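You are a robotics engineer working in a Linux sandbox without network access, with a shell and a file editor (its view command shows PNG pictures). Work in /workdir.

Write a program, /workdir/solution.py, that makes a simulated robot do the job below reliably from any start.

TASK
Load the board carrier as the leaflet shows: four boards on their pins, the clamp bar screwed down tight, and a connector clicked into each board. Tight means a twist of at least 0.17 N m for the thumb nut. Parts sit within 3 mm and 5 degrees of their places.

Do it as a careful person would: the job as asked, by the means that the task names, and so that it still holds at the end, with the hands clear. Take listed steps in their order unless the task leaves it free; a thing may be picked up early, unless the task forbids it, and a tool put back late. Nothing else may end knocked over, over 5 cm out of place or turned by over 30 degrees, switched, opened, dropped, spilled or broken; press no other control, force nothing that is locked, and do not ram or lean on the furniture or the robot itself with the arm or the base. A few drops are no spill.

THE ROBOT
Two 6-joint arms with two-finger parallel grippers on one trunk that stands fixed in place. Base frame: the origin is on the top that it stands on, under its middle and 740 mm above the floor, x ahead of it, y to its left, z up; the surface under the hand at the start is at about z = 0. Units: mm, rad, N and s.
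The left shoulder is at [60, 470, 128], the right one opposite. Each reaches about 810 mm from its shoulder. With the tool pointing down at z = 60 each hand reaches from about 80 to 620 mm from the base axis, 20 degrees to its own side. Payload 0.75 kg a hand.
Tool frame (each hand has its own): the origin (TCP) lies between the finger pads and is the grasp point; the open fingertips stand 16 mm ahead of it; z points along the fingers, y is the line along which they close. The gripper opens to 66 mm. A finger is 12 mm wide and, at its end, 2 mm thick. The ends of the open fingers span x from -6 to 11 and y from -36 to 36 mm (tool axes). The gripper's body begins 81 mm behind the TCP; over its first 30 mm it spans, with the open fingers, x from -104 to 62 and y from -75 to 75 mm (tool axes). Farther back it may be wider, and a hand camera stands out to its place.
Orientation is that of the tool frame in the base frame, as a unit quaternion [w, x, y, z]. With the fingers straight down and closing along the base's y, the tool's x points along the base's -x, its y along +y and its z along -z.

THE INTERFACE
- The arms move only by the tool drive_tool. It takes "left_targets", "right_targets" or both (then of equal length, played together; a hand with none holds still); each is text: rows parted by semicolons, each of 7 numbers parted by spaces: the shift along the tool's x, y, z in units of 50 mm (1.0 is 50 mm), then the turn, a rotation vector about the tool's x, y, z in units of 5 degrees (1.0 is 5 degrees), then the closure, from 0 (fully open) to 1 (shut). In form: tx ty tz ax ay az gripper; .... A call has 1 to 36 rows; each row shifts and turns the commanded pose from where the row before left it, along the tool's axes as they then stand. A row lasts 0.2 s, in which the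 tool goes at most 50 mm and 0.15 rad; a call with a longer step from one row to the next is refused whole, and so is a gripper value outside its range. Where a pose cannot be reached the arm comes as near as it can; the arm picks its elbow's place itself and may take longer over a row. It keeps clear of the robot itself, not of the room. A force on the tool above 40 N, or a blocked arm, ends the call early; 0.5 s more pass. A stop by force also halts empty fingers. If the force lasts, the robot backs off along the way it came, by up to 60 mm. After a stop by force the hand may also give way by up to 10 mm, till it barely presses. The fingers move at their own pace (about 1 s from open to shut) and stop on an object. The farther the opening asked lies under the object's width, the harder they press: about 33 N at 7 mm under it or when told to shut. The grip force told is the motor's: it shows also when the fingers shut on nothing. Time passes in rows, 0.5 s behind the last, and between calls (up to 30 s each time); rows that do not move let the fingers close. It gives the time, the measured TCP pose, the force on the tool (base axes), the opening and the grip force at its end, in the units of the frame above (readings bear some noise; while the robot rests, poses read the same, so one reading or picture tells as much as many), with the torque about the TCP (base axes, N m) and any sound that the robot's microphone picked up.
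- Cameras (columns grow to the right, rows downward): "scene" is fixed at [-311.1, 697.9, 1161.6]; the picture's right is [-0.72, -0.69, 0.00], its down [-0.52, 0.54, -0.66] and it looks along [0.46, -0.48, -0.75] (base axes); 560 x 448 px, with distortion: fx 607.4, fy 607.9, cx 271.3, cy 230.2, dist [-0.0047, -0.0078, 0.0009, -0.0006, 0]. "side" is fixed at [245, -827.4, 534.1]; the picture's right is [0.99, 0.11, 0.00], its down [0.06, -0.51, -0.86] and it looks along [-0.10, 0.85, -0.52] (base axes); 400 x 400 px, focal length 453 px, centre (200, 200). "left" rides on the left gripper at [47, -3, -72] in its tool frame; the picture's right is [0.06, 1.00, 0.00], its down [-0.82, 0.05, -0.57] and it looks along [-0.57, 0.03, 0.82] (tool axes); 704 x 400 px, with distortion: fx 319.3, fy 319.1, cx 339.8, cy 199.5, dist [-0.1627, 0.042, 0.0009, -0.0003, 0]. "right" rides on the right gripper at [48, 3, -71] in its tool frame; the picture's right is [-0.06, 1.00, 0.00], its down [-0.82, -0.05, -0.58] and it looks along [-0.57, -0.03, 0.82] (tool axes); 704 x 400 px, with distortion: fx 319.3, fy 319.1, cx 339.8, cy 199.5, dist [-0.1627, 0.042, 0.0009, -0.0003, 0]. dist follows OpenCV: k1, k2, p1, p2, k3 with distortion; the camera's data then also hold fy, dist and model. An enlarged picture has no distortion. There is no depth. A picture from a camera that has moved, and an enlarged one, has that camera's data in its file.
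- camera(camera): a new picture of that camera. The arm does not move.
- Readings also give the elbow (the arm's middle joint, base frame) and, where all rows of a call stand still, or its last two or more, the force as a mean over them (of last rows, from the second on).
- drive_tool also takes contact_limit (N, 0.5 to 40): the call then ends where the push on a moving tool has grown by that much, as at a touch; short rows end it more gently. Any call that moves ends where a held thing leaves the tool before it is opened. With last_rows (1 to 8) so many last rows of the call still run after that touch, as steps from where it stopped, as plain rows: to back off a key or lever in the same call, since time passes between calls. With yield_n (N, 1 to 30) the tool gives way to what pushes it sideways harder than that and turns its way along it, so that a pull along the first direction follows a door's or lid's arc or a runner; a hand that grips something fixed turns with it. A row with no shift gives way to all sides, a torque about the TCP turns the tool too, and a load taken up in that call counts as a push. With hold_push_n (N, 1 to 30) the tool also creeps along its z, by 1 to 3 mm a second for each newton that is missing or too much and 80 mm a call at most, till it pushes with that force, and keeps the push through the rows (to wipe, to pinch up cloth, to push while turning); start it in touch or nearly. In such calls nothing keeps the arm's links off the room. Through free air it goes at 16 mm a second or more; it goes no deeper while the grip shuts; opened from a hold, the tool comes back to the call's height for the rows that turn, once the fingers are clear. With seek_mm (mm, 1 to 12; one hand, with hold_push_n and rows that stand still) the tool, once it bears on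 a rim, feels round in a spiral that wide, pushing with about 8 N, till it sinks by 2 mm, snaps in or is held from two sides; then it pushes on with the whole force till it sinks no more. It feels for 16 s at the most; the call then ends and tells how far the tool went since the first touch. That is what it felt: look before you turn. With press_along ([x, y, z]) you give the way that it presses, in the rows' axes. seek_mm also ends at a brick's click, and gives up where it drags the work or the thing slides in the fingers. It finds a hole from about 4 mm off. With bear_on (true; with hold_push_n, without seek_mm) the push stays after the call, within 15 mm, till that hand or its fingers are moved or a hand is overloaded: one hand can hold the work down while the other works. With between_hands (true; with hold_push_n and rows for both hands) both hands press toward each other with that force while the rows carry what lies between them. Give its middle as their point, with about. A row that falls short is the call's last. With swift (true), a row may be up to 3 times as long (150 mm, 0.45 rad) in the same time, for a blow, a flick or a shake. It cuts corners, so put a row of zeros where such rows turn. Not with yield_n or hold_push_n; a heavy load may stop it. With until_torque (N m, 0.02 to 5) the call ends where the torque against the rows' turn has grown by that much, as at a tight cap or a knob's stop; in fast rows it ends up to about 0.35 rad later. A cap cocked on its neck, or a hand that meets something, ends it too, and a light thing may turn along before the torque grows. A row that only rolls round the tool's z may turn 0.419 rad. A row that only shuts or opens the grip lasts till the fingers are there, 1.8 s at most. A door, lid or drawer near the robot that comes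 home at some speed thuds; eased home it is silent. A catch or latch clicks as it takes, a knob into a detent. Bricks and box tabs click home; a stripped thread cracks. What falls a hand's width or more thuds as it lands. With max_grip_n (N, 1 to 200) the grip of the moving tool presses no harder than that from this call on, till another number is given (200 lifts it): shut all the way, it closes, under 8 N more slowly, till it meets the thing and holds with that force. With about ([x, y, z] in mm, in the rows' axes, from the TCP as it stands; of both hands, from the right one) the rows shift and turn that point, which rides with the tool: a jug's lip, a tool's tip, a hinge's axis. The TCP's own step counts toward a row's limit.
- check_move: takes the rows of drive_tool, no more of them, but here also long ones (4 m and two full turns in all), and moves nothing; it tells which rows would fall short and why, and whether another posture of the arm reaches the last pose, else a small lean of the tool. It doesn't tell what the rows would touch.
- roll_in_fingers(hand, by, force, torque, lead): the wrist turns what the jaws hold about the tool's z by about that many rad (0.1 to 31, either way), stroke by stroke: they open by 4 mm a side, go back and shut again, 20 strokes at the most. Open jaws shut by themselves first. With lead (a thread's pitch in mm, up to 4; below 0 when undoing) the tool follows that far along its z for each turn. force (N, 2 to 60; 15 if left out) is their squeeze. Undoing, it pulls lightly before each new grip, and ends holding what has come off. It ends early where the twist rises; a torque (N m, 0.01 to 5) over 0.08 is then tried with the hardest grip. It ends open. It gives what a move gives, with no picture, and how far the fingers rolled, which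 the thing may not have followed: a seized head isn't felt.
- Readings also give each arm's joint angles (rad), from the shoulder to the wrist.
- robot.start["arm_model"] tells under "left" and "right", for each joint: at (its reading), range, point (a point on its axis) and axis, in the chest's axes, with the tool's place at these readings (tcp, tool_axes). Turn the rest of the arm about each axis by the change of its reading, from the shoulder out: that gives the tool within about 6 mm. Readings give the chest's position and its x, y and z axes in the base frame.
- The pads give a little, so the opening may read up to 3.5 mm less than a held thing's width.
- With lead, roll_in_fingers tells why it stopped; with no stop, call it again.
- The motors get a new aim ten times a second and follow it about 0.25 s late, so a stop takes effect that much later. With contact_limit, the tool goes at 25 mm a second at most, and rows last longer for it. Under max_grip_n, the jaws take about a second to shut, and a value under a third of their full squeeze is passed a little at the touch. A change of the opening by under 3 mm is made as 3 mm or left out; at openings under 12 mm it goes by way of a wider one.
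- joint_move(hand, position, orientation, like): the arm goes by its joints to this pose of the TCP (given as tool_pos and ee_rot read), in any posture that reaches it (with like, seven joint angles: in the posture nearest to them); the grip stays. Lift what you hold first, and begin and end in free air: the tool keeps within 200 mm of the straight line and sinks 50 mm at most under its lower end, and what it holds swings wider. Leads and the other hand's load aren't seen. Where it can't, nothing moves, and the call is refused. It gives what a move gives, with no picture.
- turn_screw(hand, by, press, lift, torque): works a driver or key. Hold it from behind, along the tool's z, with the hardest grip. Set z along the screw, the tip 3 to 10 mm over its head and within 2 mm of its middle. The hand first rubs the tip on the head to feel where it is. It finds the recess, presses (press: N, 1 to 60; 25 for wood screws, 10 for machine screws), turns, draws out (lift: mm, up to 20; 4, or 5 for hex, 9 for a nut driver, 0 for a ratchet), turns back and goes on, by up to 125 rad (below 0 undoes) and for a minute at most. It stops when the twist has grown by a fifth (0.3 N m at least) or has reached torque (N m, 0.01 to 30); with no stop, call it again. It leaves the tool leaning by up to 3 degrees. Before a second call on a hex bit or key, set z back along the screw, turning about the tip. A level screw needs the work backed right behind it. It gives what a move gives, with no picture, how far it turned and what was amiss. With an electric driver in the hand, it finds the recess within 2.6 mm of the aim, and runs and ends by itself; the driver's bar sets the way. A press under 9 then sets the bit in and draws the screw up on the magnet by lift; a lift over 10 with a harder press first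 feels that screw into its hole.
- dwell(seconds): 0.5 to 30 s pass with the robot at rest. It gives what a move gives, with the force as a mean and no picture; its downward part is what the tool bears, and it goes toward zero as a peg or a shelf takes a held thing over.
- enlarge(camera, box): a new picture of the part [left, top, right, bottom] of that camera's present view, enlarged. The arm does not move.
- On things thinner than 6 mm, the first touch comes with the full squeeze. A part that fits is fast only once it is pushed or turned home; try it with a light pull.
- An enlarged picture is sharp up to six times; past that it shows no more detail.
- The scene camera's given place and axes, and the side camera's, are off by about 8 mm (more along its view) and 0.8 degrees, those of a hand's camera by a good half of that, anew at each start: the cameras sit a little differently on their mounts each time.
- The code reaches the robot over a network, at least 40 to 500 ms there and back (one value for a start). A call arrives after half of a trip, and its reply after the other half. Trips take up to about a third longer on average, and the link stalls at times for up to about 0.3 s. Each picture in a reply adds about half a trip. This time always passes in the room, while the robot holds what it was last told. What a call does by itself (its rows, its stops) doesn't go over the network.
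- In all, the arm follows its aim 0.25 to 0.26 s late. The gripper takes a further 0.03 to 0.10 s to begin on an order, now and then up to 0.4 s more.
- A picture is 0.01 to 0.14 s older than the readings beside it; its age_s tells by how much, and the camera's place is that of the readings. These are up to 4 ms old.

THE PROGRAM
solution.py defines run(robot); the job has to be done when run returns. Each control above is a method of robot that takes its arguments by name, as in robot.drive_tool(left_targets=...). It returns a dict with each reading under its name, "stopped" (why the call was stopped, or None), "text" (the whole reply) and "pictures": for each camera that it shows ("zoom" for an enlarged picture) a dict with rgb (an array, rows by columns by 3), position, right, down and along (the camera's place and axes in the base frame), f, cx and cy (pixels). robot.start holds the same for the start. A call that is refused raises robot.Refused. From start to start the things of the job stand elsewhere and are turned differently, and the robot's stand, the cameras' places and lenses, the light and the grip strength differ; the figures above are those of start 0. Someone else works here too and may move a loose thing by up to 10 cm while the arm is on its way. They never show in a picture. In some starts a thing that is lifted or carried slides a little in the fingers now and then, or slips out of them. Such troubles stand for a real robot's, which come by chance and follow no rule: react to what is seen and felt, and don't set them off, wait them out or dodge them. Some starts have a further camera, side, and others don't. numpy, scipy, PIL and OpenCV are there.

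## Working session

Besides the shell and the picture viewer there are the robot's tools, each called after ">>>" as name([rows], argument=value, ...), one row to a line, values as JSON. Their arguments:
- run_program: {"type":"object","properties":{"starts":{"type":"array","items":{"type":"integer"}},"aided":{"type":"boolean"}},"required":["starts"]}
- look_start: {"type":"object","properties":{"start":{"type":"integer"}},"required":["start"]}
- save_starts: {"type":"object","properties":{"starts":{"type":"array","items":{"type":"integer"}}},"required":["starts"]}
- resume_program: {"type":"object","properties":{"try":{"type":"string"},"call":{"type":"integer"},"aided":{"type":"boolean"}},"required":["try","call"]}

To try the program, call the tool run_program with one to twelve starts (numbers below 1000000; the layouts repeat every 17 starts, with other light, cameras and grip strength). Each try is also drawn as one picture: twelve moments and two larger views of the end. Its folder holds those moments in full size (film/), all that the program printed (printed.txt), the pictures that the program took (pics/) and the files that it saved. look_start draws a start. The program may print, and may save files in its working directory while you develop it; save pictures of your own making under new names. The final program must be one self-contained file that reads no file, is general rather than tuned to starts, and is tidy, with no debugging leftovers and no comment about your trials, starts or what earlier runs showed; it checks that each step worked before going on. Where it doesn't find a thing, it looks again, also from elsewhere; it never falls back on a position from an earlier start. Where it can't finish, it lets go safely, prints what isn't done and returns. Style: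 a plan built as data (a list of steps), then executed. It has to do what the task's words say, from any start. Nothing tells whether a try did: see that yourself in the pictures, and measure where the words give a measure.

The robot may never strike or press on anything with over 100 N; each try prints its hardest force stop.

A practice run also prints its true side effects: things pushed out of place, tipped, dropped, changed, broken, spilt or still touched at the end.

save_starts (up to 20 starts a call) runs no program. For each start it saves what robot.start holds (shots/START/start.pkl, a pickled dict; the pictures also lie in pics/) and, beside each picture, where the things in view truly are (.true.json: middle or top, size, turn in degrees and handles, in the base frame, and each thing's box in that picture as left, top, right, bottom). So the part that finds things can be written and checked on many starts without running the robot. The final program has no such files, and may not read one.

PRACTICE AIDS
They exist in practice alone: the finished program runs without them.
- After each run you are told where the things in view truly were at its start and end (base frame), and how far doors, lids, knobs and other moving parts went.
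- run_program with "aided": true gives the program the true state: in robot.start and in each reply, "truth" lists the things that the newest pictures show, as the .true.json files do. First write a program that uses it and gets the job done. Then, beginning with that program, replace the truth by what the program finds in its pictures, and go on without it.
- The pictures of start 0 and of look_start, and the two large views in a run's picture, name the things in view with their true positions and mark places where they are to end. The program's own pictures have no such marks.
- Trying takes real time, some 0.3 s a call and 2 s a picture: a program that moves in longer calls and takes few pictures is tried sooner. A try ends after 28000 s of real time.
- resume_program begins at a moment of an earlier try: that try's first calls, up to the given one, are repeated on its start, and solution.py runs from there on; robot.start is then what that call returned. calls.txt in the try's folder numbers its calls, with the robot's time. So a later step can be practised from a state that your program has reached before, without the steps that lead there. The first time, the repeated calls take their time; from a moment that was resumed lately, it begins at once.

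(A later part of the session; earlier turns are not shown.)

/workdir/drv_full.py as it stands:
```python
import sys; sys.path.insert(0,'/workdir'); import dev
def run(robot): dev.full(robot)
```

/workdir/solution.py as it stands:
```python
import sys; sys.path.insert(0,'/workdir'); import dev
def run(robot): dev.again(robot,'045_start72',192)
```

```bash
cd /workdir; cat src/g_bench.py src/h_map.py; cat dev.py
```

```text
# ---------------------------------------------------------------- the bench: what stands where, and ways through it

def attitude(T):
    """A tool pose's lean from straight down, as a level rotation vector, and its yaw in degrees."""
    axis = np.cross(-UP, T[:3, 2])
    lean = axis * np.arctan2(norm(axis), -T[2, 2]) / max(norm(axis), 1e-9)
    return lean, yaw_of(spin(-lean) @ T[:3, :3] @ DOWNWARD)


def pointing(xyz, yaw=0.0, pitch=0.0):
    """A tool pose with the fingers down; with a pitch they point back, against the camera's look."""
    return pose(xyz, turn=spin(np.radians(yaw) * UP) @ spin([0, np.radians(pitch), 0]) @ DOWNWARD)


def way_through(places, start, goal, winding):
    """Tool poses, a row apart, through the places; the tool turns between the second and the last but one."""
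    (lean0, yaw0), (lean1, yaw1) = attitude(start), attitude(goal)
    sweep = wrap(yaw1 - yaw0) + winding
    turn = np.radians(abs(sweep)) + norm(lean1 - lean0)
    shares = np.r_[0, np.linspace(0, 1, len(places) - 2), 1]
    way = []
    for a, b, share0, share1 in zip(places, places[1:], shares, shares[1:]):
        count = int(np.ceil(max(norm(b - a) / 18, (share1 - share0) * turn / 0.1) - 0.01))
        for part in (np.arange(count) + 1) / max(count, 1):
            share = share0 + part * (share1 - share0)
            lean, yaw = lean0 + share * (lean1 - lean0), yaw0 + share * sweep
            way.append(pose(a + part * (b - a), turn=spin(lean) @ spin(np.radians(yaw) * UP) @ DOWNWARD))
    return way or [goal]


class Bench:
    """The hands, the parts and the fixtures, as far as they are known."""

    def __init__(self, robot):
        self.robot, self.hands = robot, [Hand(robot, "left"), Hand(robot, "right")]
        self.things, self.carrier, self.map = [], Thing(CARRIER, pose()), None
        self.robot_bulk, self.leaflets = robot_bulk(), leaflet_bulk(900).moved(pose((410, 0, 0)))
        self.grippers, self.mishaps = {}, collections.Counter()

    def other(self, hand):
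        return self.hands[hand is self.hands[0]]

    def load(self, hand):
        return next((thing for thing in self.things if thing.parent is hand), None)

    def gripper(self, opening):
        opening = round(opening)
        if opening not in self.grippers:
            shape = gripper_bulk(opening)
            self.grippers[opening] = shape, Bulk(shape)
        return self.grippers[opening]

    def room(self, without=(), hand=None):
        """All that stands in the way: fixtures and parts and, for a given hand, the other one."""
        shape = self.robot_bulk + self.leaflets
        for thing in self.things:
            if thing not in without:
                shape += thing.kind.bulk.moved(thing.T)
        if hand:
            shape += self.gripper(FULL_OPENING)[0].moved(self.other(hand).T)
        return Bulk(shape)

    def is_free(self, place, mm):
        """Whether nothing known stands within so many mm of a place on the bench."""
        return self.room().distance(np.array([[*place[:2], z] for z in (5, 13, 20)]), mm) >= mm

    @staticmethod
    def gap(room, body, T, most):
        return min(room.gap(body, T, most), apply(T, body.points)[:, 2].min())

    def route(self, hand, goal):
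        """A way to the goal within reach and clear of everything: as low and as straight as may be."""
        start, load = hand.T, self.load(hand)
        shape, body = self.gripper(hand.opening)
        if load:
            sagged = inverse(start) @ raised(load.T, -load.kind.sag)
            body = Bulk(shape + load.kind.bulk.moved(load.local) + load.kind.bulk.moved(sagged))
        room = self.room([load], hand)
        ends = [(T[:3, 3], self.gap(room, body, T, 15) - 2) for T in (start, goal)]
        base, floor = hand.linkage.base, max(start[2, 3], goal[2, 3])

        def passable(way, clearance):
            angles = hand.angles
            for T in way:
                before, angles = angles, hand.solve(T, 0.2)
                if angles is None or np.abs(angles - before).max() > 0.8:
                    return False
            return all(self.gap(room, body, T, 15) >= min(clearance, *(gap + 0.2 * norm((T[:3, 3] - place)[:2])
                                                                        for place, gap in ends)) for T in way)

        if norm(apart(start, goal)[:2]) > 45:
            floor = max(floor, 90)
        heights = [floor] + sorted((90, 120, 160, 210, 260, 320), key=lambda z: z < floor)
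        for clearance, height in itertools.product((13, 6), heights):
            a, b = (hand.drawn_in(raised(T, height - T[2, 3]))[:3, 3] for T in (start, goal))
            middle = (a + b) / 2
            outward = np.r_[(middle - base)[:2], 0] / norm((middle - base)[:2])
            inner = np.r_[base[:2], height] + 330 * outward
            for between, winding in itertools.product(([], [inner], [inner, inner]), (0, 360, -360)):
                way = way_through([start[:3, 3], a, *between, b, goal[:3, 3]], start, goal, winding)
                if passable(way, clearance):
                    return way
        raise NoWay(f"no clear way for the {hand.name} hand")

    def travel(self, hand, goal, beside=False):
        """Take a hand to the goal; the other one makes room first, unless the two are to work side by side."""
        other, side = self.other(hand), np.sign(hand.linkage.base[1])
        if not beside and -side * other.T[1, 3] < 200 + max(0.0, 120 - side * goal[1, 3]):
            self.travel(other, self.rest(other), True)
        hand.renew_aim()
        aims = [hand.linkage.forward(hand.angles_for(T)) for T in self.route(hand, goal)]
        hand.play(aims + aims[-1:])

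    def viewpoints(self, hand, point, distance, bearing=None, slants=(30, 42, 18, 52), beside=False):
        """Tool poses from which the hand's camera looks at the point, the handiest first."""
        bearing = hand.bearing(point) if bearing is None else bearing
        room, fixtures = self.room([self.load(hand)], hand if beside else None), self.robot_bulk + self.leaflets
        for turn, slant in itertools.product((0, -30, 30, -60, 60, -90, 90, -130, 130, 180), slants):
            T = pointing((0, 0, 0), bearing + turn, 20 - slant)
            eye = point - distance * T[:3, :3] @ [-np.sin(np.radians(20)), 0, np.cos(np.radians(20))]
            T[:3, 3] = eye - T[:3, :3] @ hand.mount[:3, 3]
            if (hand.solve(T, 0.45) is not None and self.gap(room, self.gripper(hand.opening)[1], T, 30) >= 30
                    and not fixtures.hides(eye, np.array([point + 30 * UP]))[0]):
                yield T

    def visit(self, hand, goals, beside=False):
        """Take the hand to the first of the goals that it finds a way to."""
        for goal in itertools.islice(goals, 6):
            try:
                return self.travel(hand, goal, beside)
            except NoWay:
                continue
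        raise NoWay(f"the {hand.name} hand finds no place to look from")

    def look_at(self, T, long, swing=0):
        """Bring the nearer hand's camera to bear on a pose, for a long part from its side; gives that hand."""
        place = T[:3, 3] + 10 * UP
        for hand in sorted(self.hands, key=lambda hand: norm(place - hand.linkage.base)):
            bearing = hand.across(T) if long else hand.bearing(place)
            with contextlib.suppress(NoWay):
                self.visit(hand, self.viewpoints(hand, place, 330 if long else 230, bearing + swing))
                if hand.closure > 0:
                    hand.open_to(FULL_OPENING)
                return hand
        raise NoWay("neither hand finds a place to look from")

    def sight(self, view, thing, guesses, doubt, reach_mm, grain_mm=0.7, normal=UP, keep=4):
        """Fit a part, with any boards on it, to a picture; edges that the fingers or other parts hide are left out."""
        shape, other_hand = thing.kind.shape, self.other(view.hand)
        view.screen = view.fingers + self.gripper(other_hand.opening)[0].moved(other_hand.T)
        for other in self.things:
            if other.parent is thing and other.kind is BOARD and not other.askew:
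                shape += BOARD.shape.moved(other.local)
            elif other is not thing:
                view.screen += other.kind.bulk.moved(other.T)
        return best_fit(view, shape, guesses, doubt, reach_mm, grain_mm, keep, normal)

    @staticmethod
    def rest(hand):
        return pointing((270, 0.9 * hand.linkage.base[1], 220))


# ---------------------------------------------------------------- a map of the bench, and patterns in it

CELL, MAP_X, MAP_Y = 2.0, (-20, 660), (-720, 720)


def map_points(cells, level=0.0):
    """Base-frame points of map cells given as (column, row)."""
    cells = np.asarray(cells, float)
    return np.stack([MAP_X[0] + CELL * cells[..., 1], MAP_Y[0] + CELL * cells[..., 0],
                     np.full(cells.shape[:-1], level)], -1)


def map_cells(points):
    return (np.asarray(points, float)[..., 1::-1] - [MAP_Y[0], MAP_X[0]]) / CELL


def ramp(values, zero, one):
    return np.clip((values - zero) / (one - zero), 0, 1).astype(np.float32)


def best_apart(rated, count, mm):
    """The best of some (score, pose) pairs that lie at least so far from each other."""
    kept = []
    for score, T in sorted(rated, key=lambda item: -item[0]):
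        if len(kept) < count and all(norm(apart(T, other)[:2]) > mm for _, other in kept):
            kept.append((score, T))
    return kept


class Map:
    """Pictures laid flat on a level over the bench, with colours taken against the bench's own blue.

    Glare hides dark and green things from some places only, so these count if any steep view shows them.
    """

    def __init__(self, views, level):
        points = map_points(np.dstack(np.meshgrid(*(np.arange((b - a) / CELL) for a, b in (MAP_Y, MAP_X)))), level)
        self.dark, self.green, self.pale, self.foreign, merit = np.zeros((5, *points.shape[:2]), np.float32)
        for view in views:
            coarse = view.shows(points[::3, ::3].reshape(-1, 3), 2.5).reshape(points[::3, ::3].shape[:2])
            shown = cv2.erode(coarse.astype(np.uint8), np.ones((3, 3), np.uint8)).repeat(3, 0).repeat(3, 1)
            shown = shown[:len(points), :points.shape[1]] > 0
            tint = np.log(view.sample(view.rgb, view.project(points)) + 10)
            bare = shown & (tint[..., 2] - tint[..., 0] > 0.15) & (tint[..., 2] > 4.2)
            if bare.sum() < 200:
                continue
            red, green, blue = np.moveaxis(tint - np.median(tint[bare], 0), 2, 0)
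            warm, dark = ramp(red - blue, 0.06, 0.22), ramp(green, -0.35, -0.8)
            distance = norm(points - view.eye, 2)
            steepness = shown * (view.eye[2] - level) / distance
            best = steepness / distance ** 2 > merit
            merit = np.maximum(merit, steepness / distance ** 2)
            self.pale[best], self.foreign[best] = (warm * (1 - dark))[best], np.maximum(warm, dark)[best]
            steep = ramp(steepness, 0.55, 0.7)
            self.dark = np.maximum(self.dark, steep * np.maximum(dark, warm * ramp(green, -0.05, -0.35)))
            self.green = np.maximum(self.green, steep * ramp(np.minimum(green - red + 0.3, green - blue), 0.1, 0.25)
                                    * ramp(green - (red + blue) / 2, 0.03, 0.12))
        self.shown = (merit > 0).astype(np.float32)

    def is_bare(self, place, mm):
        """Whether the bench showed bare all round a place."""
        (left, top), (right, bottom) = (map_cells(place + side * mm).astype(int) for side in (-1, 1))
        return np.maximum(self.foreign, 1 - self.shown)[top:bottom, left:right].mean() < 0.04

    def matches(self, layer, rate, yaws, count, mm):
        """Poses where a pattern suits a layer best; rate judges it by the means over boxes in its own axes."""
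        rated, stack = [], np.dstack([layer * self.shown, self.shown])
        for yaw in yaws:
            corners = apply(pose(yaw=-yaw), [[x, y, 0] for x in MAP_X for y in MAP_Y])
            frame = pose(yaw=yaw) @ pose(corners.min(0))
            origin, right, down = map_cells(apply(frame, CELL * np.array([[0, 0, 0], [1, 0, 0], [0, 1, 0]])))
            size = (np.ptp(corners, axis=0)[:2] / CELL).astype(int)
            flat = cv2.warpAffine(stack, np.c_[right - origin, down - origin, origin], size,
                                  flags=cv2.INTER_LINEAR | cv2.WARP_INVERSE_MAP)

            def mean(xs, ys, unseen=0.5):
                box = [max(1, round(np.ptp(span) / CELL)) for span in (xs, ys)]
                sums = cv2.blur(flat, box, borderType=cv2.BORDER_CONSTANT)
                means = (sums[..., 0] + 0.03 * unseen) / (sums[..., 1] + 0.03)
                return np.roll(means, [-round(np.mean(span) / CELL) for span in (ys, xs)], (0, 1))

            score = rate(mean) * (flat[..., 1] > 0.5)
            for _ in range(count):
                row, column = np.unravel_index(score.argmax(), score.shape)
                rated.append((float(score[row, column]), frame @ pose((CELL * column, CELL * row, 0))))
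                cv2.circle(score, (int(column), int(row)), int(mm / CELL), -1, -1)
        return best_apart(rated, count, mm)

    def carriers(self):
        """A dark frame with no dark round it."""
        def rate(mean):
            sides = [mean((-150, 150), s * np.array([34, 54])) - mean((-150, 150), s * np.array([58, 78]))
                     + mean(s * np.array([120, 148]), (-54, 54)) - mean(s * np.array([154, 178]), (-54, 54))
                     for s in (-1, 1)]
            return (sides[0] + sides[1] + np.minimum(*sides)) / 6
        return self.matches(self.dark, rate, range(0, 180, 5), 3, 80)

    def bars(self):
        """A long pale strip, paler than what lies on either side and beyond its ends."""
        def rate(mean):
            ends = sum(mean(s * np.array([115, 143]), (-6, 6)) - np.maximum.reduce(
                [mean(s * np.array([120, 146]), (11, 21)), mean(s * np.array([120, 146]), (-21, -11)),
                 mean(s * np.array([151, 165]), (-8, 8))]) for s in (-1, 1))
            return (ends + 3 * mean((-143, 143), (-6, 6)) - 3 * np.minimum(
                mean((-143, 143), (24, 34)), mean((-143, 143), (-34, -24)))) / 5
        return self.matches(self.pale, rate, range(0, 180, 3), 3, 40)

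    def leaflets(self):
        """The foot of a wide sheet, with bare bench before and beside it."""
        def rate(mean):
            foot = [mean((2, 24), span, 0.7) - mean((-20, -2), span, 0.2) for span in ((-205, -70), (-70, 70), (70, 205))]
            sides = sum(mean((4, 50), s * np.array([185, 208]), 0.7) - mean((4, 50), s * np.array([220, 245]), 0.2)
                        for s in (-1, 1))
            return (sum(foot) + sides + mean((20, 90), (-200, 200), 0.7)) / 6
        return self.matches(self.pale, rate, range(-24, 25, 2), 2, 380)

    def boards(self):
        """Green patches of a board's size."""
        def rate(mean):
            return 2 * mean((-26, 26), (-26, 26), 0) - 1.5 * mean((-38, 38), (-38, 38), 0)
        return self.matches(self.green, rate, (0, 30, 60), 7, 45)

    def small_parts(self):
        """Spots of a nut's or a connector's size, with mostly bare bench round them."""
        def rate(mean):
            around = np.sort([mean(s * np.array([19, 27]), (-10, 10), 0.3) for s in (-1, 1)]
                             + [mean((-10, 10), s * np.array([19, 27]), 0.3) for s in (-1, 1)], 0)
            return mean((-8, 8), (-8, 8), 0) - 0.5 * around[2] - 0.3 * around[3] - 0.5 * around[1]
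        return self.matches(self.foreign, rate, (0, 45), 20, 26)
import sys,json,glob,pickle,os,time
def loadsrc(names,g):
    for n in names: exec(compile(open(n).read(),n,'exec'),g)
loadsrc(sorted(glob.glob('/workdir/src/*.py')),globals())
from tile import tile
np.set_printoptions(precision=2,suppress=True,linewidth=200)
DEG=np.array([1,1,1,57.3,57.3,57.3])
def loadpic(f):
    d=json.load(open(f[:-4]+'.json')); d['rgb']=cv2.imread(f)[:,:,::-1].copy(); return d
def draw(view,items,scale=1,gain=1.0,im=None,first=0):
    if im is None:
        im=(255*np.clip(view.rgb[:,:,::-1]/255,0,1)**(1/gain)).astype(np.uint8).copy()
        if scale!=1: im=cv2.resize(im,None,fx=scale,fy=scale,interpolation=cv2.INTER_CUBIC)
    for k,(shape,T) in enumerate(items):
        rows=view.edges(shape,T)
        if len(rows)==0: continue
        px=view.project(apply(T,rows[:,:3]))
        for p in (px+0.5)*scale-0.5:
            x,y=int(round(p[0])),int(round(p[1]))
            im[max(y,0):y+2,max(x,0):x+2]=[(0,0,255),(0,255,0),(255,0,255),(0,255,255)][(k+first)%4]
    return im
LOG=[]
def watch(save=True,quiet=False):
    """log every sight() with an overlay"""
    old=Bench.sight
    def sight(self,view,thing,guesses,*a,**k):
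        t=time.time(); fit=old(self,view,thing,guesses,*a,**k); n=len(LOG); LOG.append(n)
        who=sys._getframe(1).f_code.co_name
        if not hasattr(view,'n'): view.n=n; view.im=None; view.k=0
        if not quiet: print(f"{n:3d} {who[:9]} {view.hand.name[0]} {thing.kind.name[:5]} f={fit.found:.2f} L={fit.length:.0f} at {fit.T[:3,3].round(1)} yaw {yaw_of(fit.T):.1f} tilt {tilt_of(fit.T):.1f} d {(apart(guesses[0],fit.T)*DEG).round(1)} {time.time()-t:.1f}s")
        if save:
            os.makedirs('o',exist_ok=True)
            view.im=draw(view,[(thing.kind.shape,fit.T)],im=view.im,first=view.k); view.k+=1
            cv2.imwrite(f'o/{view.n:03d}.jpg',view.im)
            d=dict(view.__dict__,rgb=cv2.imencode('.png',view.rgb.astype(np.uint8))[1],tone=None,maps={},hand=view.hand.name,im=None,screen=view.screen.solids,fingers=None)
            pickle.dump(dict(view=d,kind=thing.kind.name,T=fit.T,found=fit.found,guesses=guesses,a=a,k=k,who=who),open(f'o/{n:03d}.pkl','wb'))
        return fit
    Bench.sight=sight
def reload_sight(f):
    D=pickle.load(open(f,'rb')); v=View.__new__(View); v.__dict__.update(D['view'])
    v.rgb=cv2.imdecode(v.rgb,1).astype(np.float32); v.tone=cv2.GaussianBlur(np.sqrt(v.rgb+12)*16,(0,0),0.7); v.screen=Shape(v.screen,step=1000)
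    D['view']=v; D['kind']={k.name:k for k in (CARRIER,BOARD,BAR,NUT,CONNECTOR)}[D['kind']]
    return D
def compare(b,robot):
    tr={}
    for t in ALLTRUTH: tr[(t['name'],tuple(np.round(t['centre'])))]=t
    for th in b.things:
        c=[t for t in tr.values() if th.kind.name in t['name'] and 'rest' not in t['name'] and 'leaflet' not in t['name'] and (th.kind is CARRIER)==('carrier' in t['name'])]
        if c:
            t=min(c,key=lambda t:norm(th.T[:2,3]-t['centre'][:2])); print('  vs truth',th.kind.name,(th.T[:2,3]-t['centre'][:2]).round(1),round(wrap(yaw_of(th.T)-t['yaw']),1))
ALLTRUTH=[]
class Spy:
    """robot wrapper: keeps truth and logs notable replies"""
    def __init__(s,robot,verbose=False):
        s.r=robot; s.start=robot.start; s.Refused=robot.Refused; s.n=0; s.verbose=verbose; s.truth=robot.start.get('truth',[]); ALLTRUTH.extend(s.truth)
    def __getattr__(s,name):
        def call(**k):
            s.n+=1
            r=getattr(s.r,name)(**k)
            if 'truth' in r: s.truth=r['truth']; ALLTRUTH.extend(s.truth)
            opts={a:v for a,v in k.items() if 'targets' not in a and a!='press_along'}
            if r.get('stopped') or s.verbose or name in('roll_in_fingers','dwell') or (name=='drive_tool' and opts) or 'sound' in r:
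                print(f'   [{s.n}] {name} {opts} stopped={r.get("stopped")}',{a:v for a,v in r.items() if a not in('text','truth','pictures','stopped') and not a.startswith(('left_','right_','chest')) and 'joints allow' not in a})
            return r
        return call

KINDS={k.name:k for k in (CARRIER,BOARD,BAR,NUT,CONNECTOR)}
class _P(pickle.Pickler):
    def persistent_id(s,o):
        if isinstance(o,Kind): return o.name
        if isinstance(o,Spy): return 'robot'
class _U(pickle.Unpickler):
    def persistent_load(s,i): return s.robot if i=='robot' else KINDS[i]
def ck(robot,tag,*state):
    """checkpoint for resume_program"""
    os.makedirs('ck',exist_ok=True); _P(open(f'ck/{robot.n}.pkl','wb')).dump(state); print('CK',robot.n,tag)
def unck(robot,run,n):
    u=_U(open(f'/workdir/runs/{run}/ck/{n}.pkl','rb')); u.robot=robot; robot.n=n; return u.load()
def tell(hand,tag,thing=None,seat=None):
    r=hand.reply; h=hand.name
    print('     ',tag,'t',r.get('t'),(apart(seat.T,thing.T)*DEG).round(2) if thing else hand.T[:3,3],'F',r[h+'_wrist_force'],'M',r[h+'_wrist_torque'],'open',hand.opening)
def trouble(bench):
    import traceback; print('   TRACE',' < '.join(f'{f.name}:{f.lineno}' for f in traceback.extract_tb(sys.exc_info()[2])[::-1]))
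    bench.robot.camera(camera='scene'); print('   TRUTH',[(t['name'][-9:],t['centre'],t['yaw'],t['foot_top_z']) for t in bench.robot.truth if 'leaflet' not in t['name']])
def full(robot):
    sys.stdout=open('log.txt','w',buffering=1); t=time.time(); watch(); run(Spy(robot)); print('WALL',time.time()-t)
def again(robot,name,n):
    sys.stdout=open('log.txt','w',buffering=1); t=time.time(); watch(); b,plan=unck(Spy(robot),name,n)
    print(carry_out(b,plan,recover)); print('WALL',time.time()-t)
def truenut(bench,nut):
    c=[t for t in bench.robot.truth if 'thumb' in t['name'] and norm(nut.T[:2,3]-t['centre'][:2])<30]
    return (c[0]['yaw'],c[0]['foot_top_z'][0]) if c else None
ERR=[]

def dropping(robot,p,kinds=('board','bar','nut','connector')):
    """dev test of the recovery: open the fingers under way"""
    sys.stdout=open('log.txt','w',buffering=1); t=time.time(); watch(); spy=Spy(robot); G=globals()
    rng=np.random.default_rng(int(abs(robot.start['left_tool_pos'][0])*10+abs(robot.start['right_tool_pos'][1])*1000)); armed=[]; done=set(); old=G['pick']
    def pick(bench,thing,move):
        old(bench,thing,move); key=(thing.kind.name,sum(x.fitted for x in bench.things))
        if key not in done and thing.kind.name in kinds and rng.random()<p: armed.append((move.hand.name,move.hold.width,thing.kind.name))
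        done.add(key)
    G['pick']=pick
    drive=spy.__getattr__('drive_tool')
    def drive_tool(**k):
        if armed and armed[0][0]+'_targets' in k:
            h,w,name=armed[0]; rows=k[h+'_targets'].split('; ')
            if len(rows)>=8:
                armed.clear(); n=int(min(rng.exponential(6),len(rows)-4))
                rows=rows[:n]+[r.rsplit(' ',1)[0]+f' {1-(w+5)/66:.3f}' for r in rows[n:n+4]]
                drive(**{h+'_targets':'; '.join(rows)}); r=dict(drive(**{h+'_targets':'0 0 0 0 0 0 1'})); r['stopped']=f'DROP {name} row {n} at {r[h+"_tool_pos"]}'
                return r
        return drive(**k)
    spy.drive_tool=drive_tool
    b=Bench(spy); print(carry_out(b,[("cameras checked", get_ready), ("carrier and parts found", take_stock)], park))
    for title,action,*args in loading_plan(b):
        if action is plug_in and not occupant(b,BOARD,args[0]): continue
        if action in (run_down,tighten): continue
        for attempt in range(4):
            try:
                if attempt: recover(b)
                ck(spy,title,b,[(title,action,*args)]); action(b,*args); print('done:',title); break
            except (Setback,robot.Refused) as e:
                print(f"setback at '{title}': {e}"); trouble(b)
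        else:
            print('NOT DONE',title)
            try: give_up(b)
            except Setback: pass
    print('WALL',time.time()-t)

def tipping(robot,n_con=3,n_nut=1):
    """dev test of setting upright: lay parts down tipped, then let the program's own recovery work"""
    sys.stdout=open('log.txt','w',buffering=1); t=time.time(); watch(); spy=Spy(robot)
    b=Bench(spy); print(carry_out(b,[("cameras checked", get_ready), ("carrier and parts found", take_stock)], park))
    ck(spy,'stock',b); tipping_on(b,n_con,n_nut); print('WALL',time.time()-t)
def tipping_on(b,n_con,n_nut):
    rng=np.random.default_rng(int(abs(b.carrier.T[0,3]*10)))
    todo=[t for t in b.things if t.kind is CONNECTOR][:n_con]+[t for t in b.things if t.kind is NUT][:n_nut]
    for k,th in enumerate(todo):
        try:
            place=bare_places(b,lambda p:norm(p-[300,-200,0]))[0]; g=k%2 if th.kind is CONNECTOR else 0
            ms=[m for m in moves(b,th,th.T,Seat(None,pose(place,yaw_of(th.T)))) if m.hold.key[0]==th.kind.grips[g] and m.hold.key[2]==0]
            if not ms: print('skip'); continue
            m=ms[0]; pick(b,th,m); h=m.hand
            pp=rng.choice([-60,60]) if th.kind is CONNECTOR else -80
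            b.visit(h,(T for T in (pointing(place+(55 if pp<0 else 62)*UP,h.bearing(place)+y,pp) for y in (90,-90,60,-60,120,-120,0,180,150,-150,30,-30)) if h.solve(T,0.4) is not None))
            h.open_to(m.hold.width+10); h.open_to(0); th.put(level_pose(th.T,20)); th.askew=True; h.rise(60)
            b.robot.camera(camera='scene'); print('TIP',th.kind.name,min(((t['centre'],t['yaw'],t['foot_top_z']) for t in b.robot.truth if th.kind.name in t['name']),key=lambda t:norm(t[0][:2]-place[:2])))
            ck(b.robot,'tipped',b,th); right(b,th)
        except (Setback,b.robot.Refused) as e:
            print('setback',e); trouble(b)
            for h in b.hands: free_hand(b,h)
def right(b,th):
    print('FOUND',find_again(b,th),th.T[:3,3],tilt_of(th.T))
    for _ in range(4):
        if th not in b.things or not th.tipped: break
        st,m=righting_leg(b,th); print('==',m.hand.name,m.hold.width,m.hold.key,round(m.price,1),tilt_of(st.T),b.robot.n)
        set_upright(b,th,st,m); b.robot.camera(camera='scene')
        print('NOW',th.T[:3,3],round(tilt_of(th.T)),min(((t['centre'],t['yaw'],t['foot_top_z']) for t in b.robot.truth if th.kind.name in t['name']),key=lambda t:norm(t[0][:2]-th.T[:2,3])))

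def tipping_again(robot,name,n,a,c):
    sys.stdout=open('log.txt','w',buffering=1); t=time.time(); watch(); b,=unck(Spy(robot),name,n); tipping_on(b,a,c); print('WALL',time.time()-t)
def right_again(robot,name,n):
    sys.stdout=open('log.txt','w',buffering=1); t=time.time(); watch(); b,th=unck(Spy(robot),name,n); right(b,th); print('WALL',time.time()-t)
```

```bash
cd /workdir; cp drv_full.py solution.py
```

```text
(no output)
```

>>> run_program(starts=[77,75,89,88,74,81], aided=true)

```text
start 77: the program ran to its end; ended at 1207 s after 725 calls; force stops 0; side effects: none; picture: runs/049_start77/film.png
truly, at the start (base frame, mm): board carrier middle [180.0, -194.0, 31.0], turned 156.0 degrees; sensor board middle [214.0, 69.0, 17.0], turned -93.0 degrees; sensor board middle [207.0, -5.0, 17.0], turned -98.0 degrees; sensor board middle [297.0, 61.0, 17.0], turned -96.0 degrees; sensor board middle [291.0, -13.0, 17.0], turned -92.0 degrees; clamp bar middle [427.0, -117.0, 17.0], turned -106.0 degrees; sensor connector middle [407.0, -357.0, 19.0], turned -17.0 degrees; sensor connector middle [217.0, -390.0, 19.0], turned -129.0 degrees; sensor connector middle [289.0, -389.0, 19.0], turned -33.0 degrees; sensor connector middle [378.0, -449.0, 19.0], turned -98.0 degrees; thumb nut middle [516.0, -484.0, 7.0], turned -138.0 degrees; thumb nut middle [336.0, -581.0, 7.0], turned 92.0 degrees; board rest middle [252.0, 28.0, 6.0], turned -95.0 degrees; bar rest middle [427.0, -117.0, 6.0], turned -106.0 degrees; red scrap tray middle [315.0, 260.0, 15.0], turned -90.0 degrees; carrier leaflet middle [605.0, -234.0, 133.0], turned -90.0 degrees
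truly, at the end (base frame, mm): board carrier middle [178.0, -197.0, 31.0], turned 157.0 degrees; sensor board middle [206.0, -209.0, 37.0], turned 157.0 degrees; sensor board middle [96.0, -162.0, 37.0], turned 157.0 degrees; sensor board middle [150.0, -186.0, 37.0], turned 157.0 degrees; sensor board middle [262.0, -233.0, 37.0], turned 157.0 degrees; clamp bar middle [173.0, -209.0, 47.0], turned -23.0 degrees; sensor connector middle [102.0, -148.0, 53.0], turned 157.0 degrees; sensor connector middle [212.0, -195.0, 53.0], turned 157.0 degrees; sensor connector middle [267.0, -219.0, 53.0], turned 157.0 degrees; sensor connector middle [156.0, -172.0, 53.0], turned 157.0 degrees; thumb nut middle [52.0, -156.0, 59.0], turned -129.0 degrees; thumb nut middle [295.0, -260.0, 59.0], turned -98.0 degrees; scorched sensor plug middle [414.0, 430.0, 19.0], turned -84.0 degrees; red scrap tray middle [315.0, 260.0, 15.0], turned -90.0 degrees; sensor unit leaflet middle [604.0, 460.0, 133.0], turned -90.0 degrees; carrier leaflet middle [605.0, -234.0, 133.0], turned -90.0 degrees

start 75: the program ran to its end; ended at 1266 s after 759 calls; force stops 0; side effects: none; picture: runs/049_start75/film.png
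truly, at the start (base frame, mm): board carrier middle [217.0, 47.0, 31.0], turned -126.0 degrees; sensor board middle [199.0, 350.0, 17.0], turned -93.0 degrees; sensor board middle [193.0, 277.0, 17.0], turned -98.0 degrees; sensor board middle [283.0, 343.0, 17.0], turned -96.0 degrees; sensor board middle [277.0, 270.0, 17.0], turned -92.0 degrees; clamp bar middle [414.0, 93.0, 17.0], turned -87.0 degrees; sensor connector middle [563.0, -189.0, 19.0], turned -159.0 degrees; sensor connector middle [372.0, -218.0, 19.0], turned 9.0 degrees; sensor connector middle [381.0, -109.0, 19.0], turned 41.0 degrees; sensor connector middle [317.0, -210.0, 19.0], turned 100.0 degrees; thumb nut middle [328.0, -363.0, 7.0], turned -53.0 degrees; thumb nut middle [405.0, -280.0, 7.0], turned 17.0 degrees; bar rest middle [414.0, 93.0, 6.0], turned -87.0 degrees; carrier leaflet middle [566.0, 96.0, 133.0], turned -88.0 degrees; board rest middle [238.0, 310.0, 6.0], turned -95.0 degrees; red scrap tray middle [315.0, 510.0, 15.0], turned -90.0 degrees
truly, at the end (base frame, mm): board carrier middle [217.0, 48.0, 31.0], turned -125.0 degrees; sensor board middle [269.0, 121.0, 37.0], turned -125.0 degrees; sensor board middle [165.0, -25.0, 37.0], turned -125.0 degrees; sensor board middle [234.0, 73.0, 37.0], turned -126.0 degrees; sensor board middle [200.0, 24.0, 37.0], turned -125.0 degrees; clamp bar middle [227.0, 41.0, 47.0], turned 55.0 degrees; sensor connector middle [257.0, 130.0, 53.0], turned -125.0 degrees; sensor connector middle [222.0, 82.0, 53.0], turned -126.0 degrees; sensor connector middle [152.0, -16.0, 53.0], turned -125.0 degrees; sensor connector middle [187.0, 32.0, 53.0], turned -125.0 degrees; thumb nut middle [150.0, -67.0, 59.0], turned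 -147.0 degrees; thumb nut middle [303.0, 149.0, 59.0], turned -61.0 degrees; red scrap tray middle [315.0, 510.0, 15.0], turned -90.0 degrees; board rest middle [238.0, 310.0, 6.0], turned -95.0 degrees; scorched sensor plug middle [414.0, 680.0, 19.0], turned -84.0 degrees; bar rest middle [414.0, 93.0, 6.0], turned -87.0 degrees

start 89: the program ran to its end; ended at 1127 s after 737 calls; force stops 0; side effects: none; picture: runs/049_start89/film.png
truly, at the start (base frame, mm): board carrier middle [249.0, 14.0, 31.0], turned -98.0 degrees; sensor board middle [228.0, 356.0, 17.0], turned -76.0 degrees; sensor board middle [243.0, 284.0, 17.0], turned -81.0 degrees; sensor board middle [310.0, 374.0, 17.0], turned -79.0 degrees; sensor board middle [325.0, 302.0, 17.0], turned -75.0 degrees; clamp bar middle [365.0, 2.0, 17.0], turned -88.0 degrees; sensor connector middle [112.0, -175.0, 19.0], turned 25.0 degrees; sensor connector middle [251.0, -310.0, 19.0], turned 148.0 degrees; sensor connector middle [428.0, -264.0, 19.0], turned -170.0 degrees; sensor connector middle [117.0, -280.0, 19.0], turned 169.0 degrees; thumb nut middle [421.0, -82.0, 7.0], turned 91.0 degrees; thumb nut middle [235.0, -175.0, 7.0], turned -28.0 degrees; bar rest middle [365.0, 2.0, 6.0], turned -88.0 degrees; carrier leaflet middle [560.0, 53.0, 133.0], turned -86.0 degrees; board rest middle [277.0, 329.0, 6.0], turned -78.0 degrees
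truly, at the end (base frame, mm): board carrier middle [248.0, 14.0, 31.0], turned -97.0 degrees; sensor board middle [253.0, 44.0, 37.0], turned -97.0 degrees; sensor board middle [237.0, -75.0, 37.0], turned -97.0 degrees; sensor board middle [260.0, 103.0, 37.0], turned -98.0 degrees; sensor board middle [244.0, -15.0, 37.0], turned -97.0 degrees; clamp bar middle [261.0, 13.0, 47.0], turned -97.0 degrees; sensor connector middle [222.0, -73.0, 53.0], turned -97.0 degrees; sensor connector middle [238.0, 46.0, 53.0], turned -97.0 degrees; sensor connector middle [245.0, 105.0, 53.0], turned -98.0 degrees; sensor connector middle [229.0, -13.0, 53.0], turned -97.0 degrees; thumb nut middle [277.0, 144.0, 59.0], turned -71.0 degrees; thumb nut middle [243.0, -118.0, 59.0], turned 126.0 degrees; red scrap tray middle [265.0, 510.0, 15.0], turned -90.0 degrees; board rest middle [277.0, 329.0, 6.0], turned -78.0 degrees; sensor unit leaflet middle [553.0, 710.0, 133.0], turned -90.0 degrees

start 88: the program ran to its end; ended at 2052 s after 1002 calls; force stops 0; side effects: none; picture: runs/049_start88/film.png
truly, at the start (base frame, mm): board carrier middle [245.0, -33.0, 31.0], turned 79.0 degrees; sensor board middle [203.0, 278.0, 17.0], turned -66.0 degrees; sensor board middle [231.0, 209.0, 17.0], turned -71.0 degrees; sensor board middle [281.0, 309.0, 17.0], turned -69.0 degrees; sensor board middle [309.0, 241.0, 17.0], turned -65.0 degrees; clamp bar middle [423.0, -2.0, 17.0], turned -90.0 degrees; sensor connector middle [272.0, -241.0, 19.0], turned -125.0 degrees; sensor connector middle [126.0, -260.0, 19.0], turned -7.0 degrees; sensor connector middle [473.0, 7.0, 19.0], turned -138.0 degrees; sensor connector middle [135.0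, -305.0, 19.0], turned -62.0 degrees; thumb nut middle [369.0, 37.0, 7.0], turned -28.0 degrees; thumb nut middle [335.0, -284.0, 7.0], turned 60.0 degrees; bar rest middle [423.0, -2.0, 6.0], turned -90.0 degrees; board rest middle [256.0, 259.0, 6.0], turned -68.0 degrees; carrier leaflet middle [609.0, 16.0, 133.0], turned -88.0 degrees; red scrap tray middle [315.0, 460.0, 15.0], turned -90.0 degrees
truly, at the end (base frame, mm): board carrier middle [245.0, -33.0, 31.0], turned 79.0 degrees; sensor board middle [251.0, -3.0, 37.0], turned 79.0 degrees; sensor board middle [239.0, -63.0, 37.0], turned 79.0 degrees; sensor board middle [262.0, 56.0, 37.0], turned 79.0 degrees; sensor board middle [228.0, -121.0, 37.0], turned 78.0 degrees; clamp bar middle [234.0, -31.0, 48.0], turned 79.0 degrees; sensor connector middle [272.0, -241.0, 19.0], turned -125.0 degrees; sensor connector middle [126.0, -260.0, 19.0], turned -7.0 degrees; sensor connector middle [473.0, 7.0, 19.0], turned -138.0 degrees; sensor connector middle [135.0, -305.0, 19.0], turned -62.0 degrees; thumb nut middle [259.0, 99.0, 62.0], turned -95.0 degrees; thumb nut middle [207.0, -160.0, 58.0], turned -135.0 degrees; red scrap tray middle [315.0, 460.0, 15.0], turned -90.0 degrees; board rest middle [256.0, 259.0, 6.0], turned -68.0 degrees; sensor unit leaflet middle [603.0, 660.0, 133.0], turned -90.0 degrees

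start 74: the program ran to its end; ended at 1101 s after 683 calls; force stops 0; side effects: none; picture: runs/049_start74/film.png
truly, at the start (base frame, mm): board carrier middle [188.0, -33.0, 31.0], turned 107.0 degrees; sensor board middle [290.0, 287.0, 17.0], turned -94.0 degrees; sensor board middle [283.0, 213.0, 17.0], turned -99.0 degrees; sensor board middle [374.0, 279.0, 17.0], turned -97.0 degrees; sensor board middle [367.0, 205.0, 17.0], turned -93.0 degrees; clamp bar middle [348.0, -94.0, 17.0], turned -75.0 degrees; sensor connector middle [342.0, -289.0, 19.0], turned 103.0 degrees; sensor connector middle [234.0, -268.0, 19.0], turned 61.0 degrees; sensor connector middle [283.0, -310.0, 19.0], turned 36.0 degrees; sensor connector middle [217.0, -391.0, 19.0], turned 77.0 degrees; thumb nut middle [432.0, -207.0, 7.0], turned -180.0 degrees; thumb nut middle [442.0, -281.0, 7.0], turned -135.0 degrees; bar rest middle [348.0, -94.0, 6.0], turned -75.0 degrees; board rest middle [328.0, 246.0, 6.0], turned -96.0 degrees; carrier leaflet middle [621.0, -46.0, 133.0], turned -90.0 degrees
truly, at the end (base frame, mm): board carrier middle [188.0, -34.0, 31.0], turned 107.0 degrees; sensor board middle [179.0, -5.0, 37.0], turned 107.0 degrees; sensor board middle [213.0, -120.0, 37.0], turned 107.0 degrees; sensor board middle [161.0, 52.0, 37.0], turned 107.0 degrees; sensor board middle [196.0, -62.0, 37.0], turned 107.0 degrees; clamp bar middle [176.0, -38.0, 47.0], turned -73.0 degrees; sensor connector middle [193.0, 0.0, 53.0], turned 107.0 degrees; sensor connector middle [228.0, -116.0, 53.0], turned 107.0 degrees; sensor connector middle [211.0, -58.0, 53.0], turned 107.0 degrees; sensor connector middle [176.0, 56.0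, 53.0], turned 107.0 degrees; thumb nut middle [214.0, -163.0, 59.0], turned -27.0 degrees; thumb nut middle [138.0, 89.0, 59.0], turned -177.0 degrees; red scrap tray middle [315.0, 460.0, 15.0], turned -90.0 degrees; board rest middle [328.0, 246.0, 6.0], turned -96.0 degrees; scorched sensor plug middle [414.0, 630.0, 19.0], turned -84.0 degrees; bar rest middle [348.0, -94.0, 6.0], turned -75.0 degrees

start 81: the program ran to its end; ended at 1479 s after 740 calls; force stops 0; side effects: none; picture: runs/049_start81/film.png
truly, at the start (base frame, mm): board carrier middle [290.0, -24.0, 31.0], turned 77.0 degrees; sensor board middle [222.0, 326.0, 17.0], turned -89.0 degrees; sensor board middle [221.0, 252.0, 17.0], turned -94.0 degrees; sensor board middle [306.0, 324.0, 17.0], turned -92.0 degrees; sensor board middle [305.0, 250.0, 17.0], turned -88.0 degrees; clamp bar middle [438.0, 27.0, 17.0], turned -93.0 degrees; sensor connector middle [141.0, -338.0, 19.0], turned -165.0 degrees; sensor connector middle [459.0, -228.0, 19.0], turned -61.0 degrees; sensor connector middle [372.0, -240.0, 19.0], turned 178.0 degrees; sensor connector middle [244.0, -255.0, 19.0], turned 115.0 degrees; thumb nut middle [441.0, -274.0, 7.0], turned -171.0 degrees; thumb nut middle [408.0, -365.0, 7.0], turned 94.0 degrees; bar rest middle [438.0, 27.0, 6.0], turned -93.0 degrees; carrier leaflet middle [582.0, 72.0, 133.0], turned -88.0 degrees; board rest middle [264.0, 288.0, 6.0], turned -91.0 degrees
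truly, at the end (base frame, mm): board carrier middle [288.0, -25.0, 31.0], turned 76.0 degrees; sensor board middle [310.0, 61.0, 37.0], turned 76.0 degrees; sensor board middle [281.0, -55.0, 37.0], turned 77.0 degrees; sensor board middle [295.0, 4.0, 37.0], turned 77.0 degrees; sensor board middle [267.0, -113.0, 37.0], turned 76.0 degrees; clamp bar middle [275.0, -23.0, 47.0], turned -104.0 degrees; sensor connector middle [324.0, 58.0, 53.0], turned 76.0 degrees; sensor connector middle [310.0, 0.0, 53.0], turned 76.0 degrees; sensor connector middle [296.0, -58.0, 53.0], turned 77.0 degrees; sensor connector middle [282.0, -117.0, 53.0], turned 76.0 degrees; thumb nut middle [245.0, -151.0, 59.0], turned -58.0 degrees; thumb nut middle [308.0, 106.0, 59.0], turned 167.0 degrees; red scrap tray middle [315.0, 460.0, 15.0], turned -90.0 degrees; board rest middle [263.0, 288.0, 6.0], turned -91.0 degrees; scorched sensor plug middle [414.0, 630.0, 19.0], turned -84.0 degrees; sensor unit leaflet middle [604.0, 660.0, 133.0], turned -90.0 degrees
```

```bash
cd /workdir; for s in 77 75 89 88 74 81; do echo "--- $s"; grep -E "^setback|NOT DONE|WALL|TRACE|^missing|nut at" runs/049_start$s/log.txt | cut -c1-220; done
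```

```text
--- 77
setback at 'board 4 on its pins': the board does not sit in its place
   TRACE check_seated:266 < carry:280 < install:296 < carry_out:71
      nut at 50.9 t 675.4 [ 294.84 -260.21  107.29] F [1.2, 0.8, -4.0] M [0.13, -0.05, -0.03] open 40.0
      nut at 51.6 t 863.7 [  53.13 -155.12  109.98] F [0.5, 0.3, -3.1] M [0.15, 0.03, 0.0] open 40.3
      nut at 50.4 twist [0.   0.27] t 923.4 [  49.28 -159.71  106.67] F [0.2, 1.3, -3.0] M [0.1, 0.07, -0.06] open 39.7
      nut at 50.6 twist [0.   0.16 0.26] t 977.0 [ 293.7  -261.51  108.77] F [0.3, 1.4, -2.8] M [0.1, -0.13, -0.03] open 39.7
WALL 1714.9525146484375
--- 75
setback at 'thumb nut 1 on its stud': the left hand was stopped: stopped in row 10 (left hand): the held thing left the tool; the commanded pose is now the measured one
   TRACE play:92 < shift:116 < rise:170 < pick:131 < carry:272 < install:296 < carry_out:71
      nut at 53.9 t 688.9 [303.05 149.73 110.31] F [-0.1, -0.1, -3.0] M [-0.13, -0.04, 0.03] open 40.3
      nut at 53.5 t 814.0 [151.3  -65.74 110.22] F [0.1, 1.0, -3.3] M [0.14, -0.08, 0.02] open 40.3
      nut at 52.0 twist [0.   0.25] t 883.9 [148.68 -68.24 108.26] F [0.0, 0.2, -3.2] M [0.19, -0.05, 0.04] open 39.6
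      nut at 52.9 twist [0.   0.19 0.27] t 946.0 [303.77 151.99 108.79] F [0.5, -0.1, -3.6] M [-0.13, -0.05, 0.02] open 40.0
WALL 1826.8714544773102
--- 89
      nut at 52.7 t 588.1 [283.7  145.64 108.05] F [1.2, -0.3, -2.9] M [-0.14, -0.07, 0.0] open 40.3
      nut at 53.2 t 696.0 [ 250.09 -121.08  112.18] F [-0.5, 0.3, -2.8] M [0.14, -0.09, 0.04] open 40.3
      nut at 50.6 twist [0.   0.17 0.33] t 773.8 [ 246.99 -121.56  107.52] F [-0.3, 0.7, -2.9] M [0.11, -0.08, -0.01] open 39.5
      nut at 51.0 twist [0.  0.2 0.3] t 838.5 [284.42 145.85 107.19] F [-0.5, -0.3, -3.3] M [-0.13, -0.06, 0.02] open 39.9
WALL 1631.8535375595093
--- 88
      nut at 48.9 t 704.1 [ 205.88 -164.62  107.28] F [-0.2, 0.5, -3.0] M [0.13, -0.02, -0.03] open 40.0
setback at 'thumb nut 2 on its stud': the nut is not seen where it should be
   TRACE seen:7 < see_resting:20 < pick:119 < carry:272 < install:296 < carry_out:71
      nut at 57.2 t 954.2 [262.02  99.77 112.74] F [-0.1, -0.6, -2.6] M [-0.07, -0.08, 0.03] open 39.4
setback at 'thumb nut 2 run down': the nut does not run down its stud
   TRACE run_down:96 < carry_out:71
      nut at 56.5 t 1090.5 [263.18 101.11 113.53] F [-0.2, -0.4, -3.7] M [-0.07, -0.1, -0.04] open 39.7
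setback at 'thumb nut 2 run down': the nut does not run down its stud
   TRACE run_down:96 < carry_out:71
      nut at 55.6 t 1227.3 [261.24 100.18 114.5 ] F [0.5, 0.2, -2.8] M [-0.15, -0.06, -0.02] open 39.4
      nut at 56.0 twist [0.   0.19 0.16 0.23 0.29] t 1292.6 [262.3  102.33 111.88] F [-0.3, -0.7, -3.2] M [-0.11, -0.11, -0.04] open 40.3
setback at 'thumb nut 2 tight': the nut is not screwed down tight
   TRACE tighten:126 < carry_out:71
      nut at 56.1 twist [0.   0.24 0.26] t 1448.0 [260.68 104.14 112.87] F [0.5, 0.0, -4.4] M [-0.15, -0.04, 0.0] open 40.0
setback at 'thumb nut 2 tight': the nut is not screwed down tight
   TRACE tighten:126 < carry_out:71
      nut at 55.9 twist [0.   0.26] t 1598.8 [261.78 103.34 112.74] F [0.2, -0.8, -2.8] M [-0.11, -0.05, -0.02] open 39.7
setback at 'thumb nut 2 tight': the nut is not screwed down tight
   TRACE tighten:126 < carry_out:71
      nut at 54.9 twist [0.   0.27] t 1746.3 [261.39 103.15 111.87] F [-0.8, -0.1, -3.4] M [-0.12, -0.08, -0.01] open 39.7
setback at 'thumb nut 2 tight': the nut is not screwed down tight
   TRACE tighten:126 < carry_out:71
      nut at 55.8 twist [0.   0.27] t 1891.5 [261.89 104.12 112.14] F [0.2, 0.4, -2.7] M [-0.13, -0.01, 0.02] open 39.7
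setback at 'thumb nut 2 tight': the nut is not screwed down tight
   TRACE tighten:126 < carry_out:71
      nut at 55.8 twist [0.   0.25] t 2036.1 [261.47 103.96 112.65] F [-0.1, -0.3, -3.1] M [-0.11, -0.11, 0.0] open 39.7
setback at 'thumb nut 2 tight': the nut is not screwed down tight
   TRACE tighten:126 < carry_out:71
NOT DONE: thumb nut 2 tight; thumb nut 1 tight; connector clicked into board 1; connector clicked into board 2; connector clicked into board 3; connector clicked into board 4; hands clear
WALL 2580.725442647934
--- 74
      nut at 54.9 t 556.6 [ 206.78 -162.24  112.93] F [0.6, 0.2, -3.5] M [0.14, -0.05, -0.01] open 39.6
      nut at 52.9 t 691.6 [131.42  93.72 108.62] F [0.4, 0.0, -2.2] M [-0.16, -0.09, 0.04] open 40.2
      nut at 51.6 twist [0.   0.24 0.13 0.17 0.27] t 771.0 [134.12  93.4  108.64] F [0.1, -0.1, -3.4] M [-0.12, 0.05, 0.0] open 40.0
      nut at 53.3 twist [0.   0.14 0.2  0.22 0.05 0.31] t 884.0 [ 204.19 -163.66  109.74] F [-0.2, -0.1, -3.1] M [0.1, -0.12, 0.04] open 39.8
WALL 1625.5621387958527
--- 81
      nut at 53.5 t 716.0 [ 248.49 -150.9   111.26] F [1.7, 0.7, -3.1] M [0.13, -0.03, 0.0] open 40.0
      nut at 52.5 t 934.7 [307.44 108.16 107.29] F [0.2, 0.4, -3.1] M [-0.09, -0.12, -0.04] open 39.8
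      nut at 50.9 twist [0.   0.29] t 1004.1 [308.69 108.81 108.1 ] F [0.9, -0.9, -2.0] M [-0.05, -0.1, -0.02] open 39.6
      nut at 52.3 twist [0.   0.1  0.15 0.13 0.2  0.22 0.28] t 1134.5 [ 244.15 -153.55  111.22] F [1.0, 1.2, -3.8] M [0.08, -0.17, 0.04] open 39.8
WALL 2071.849101781845
```

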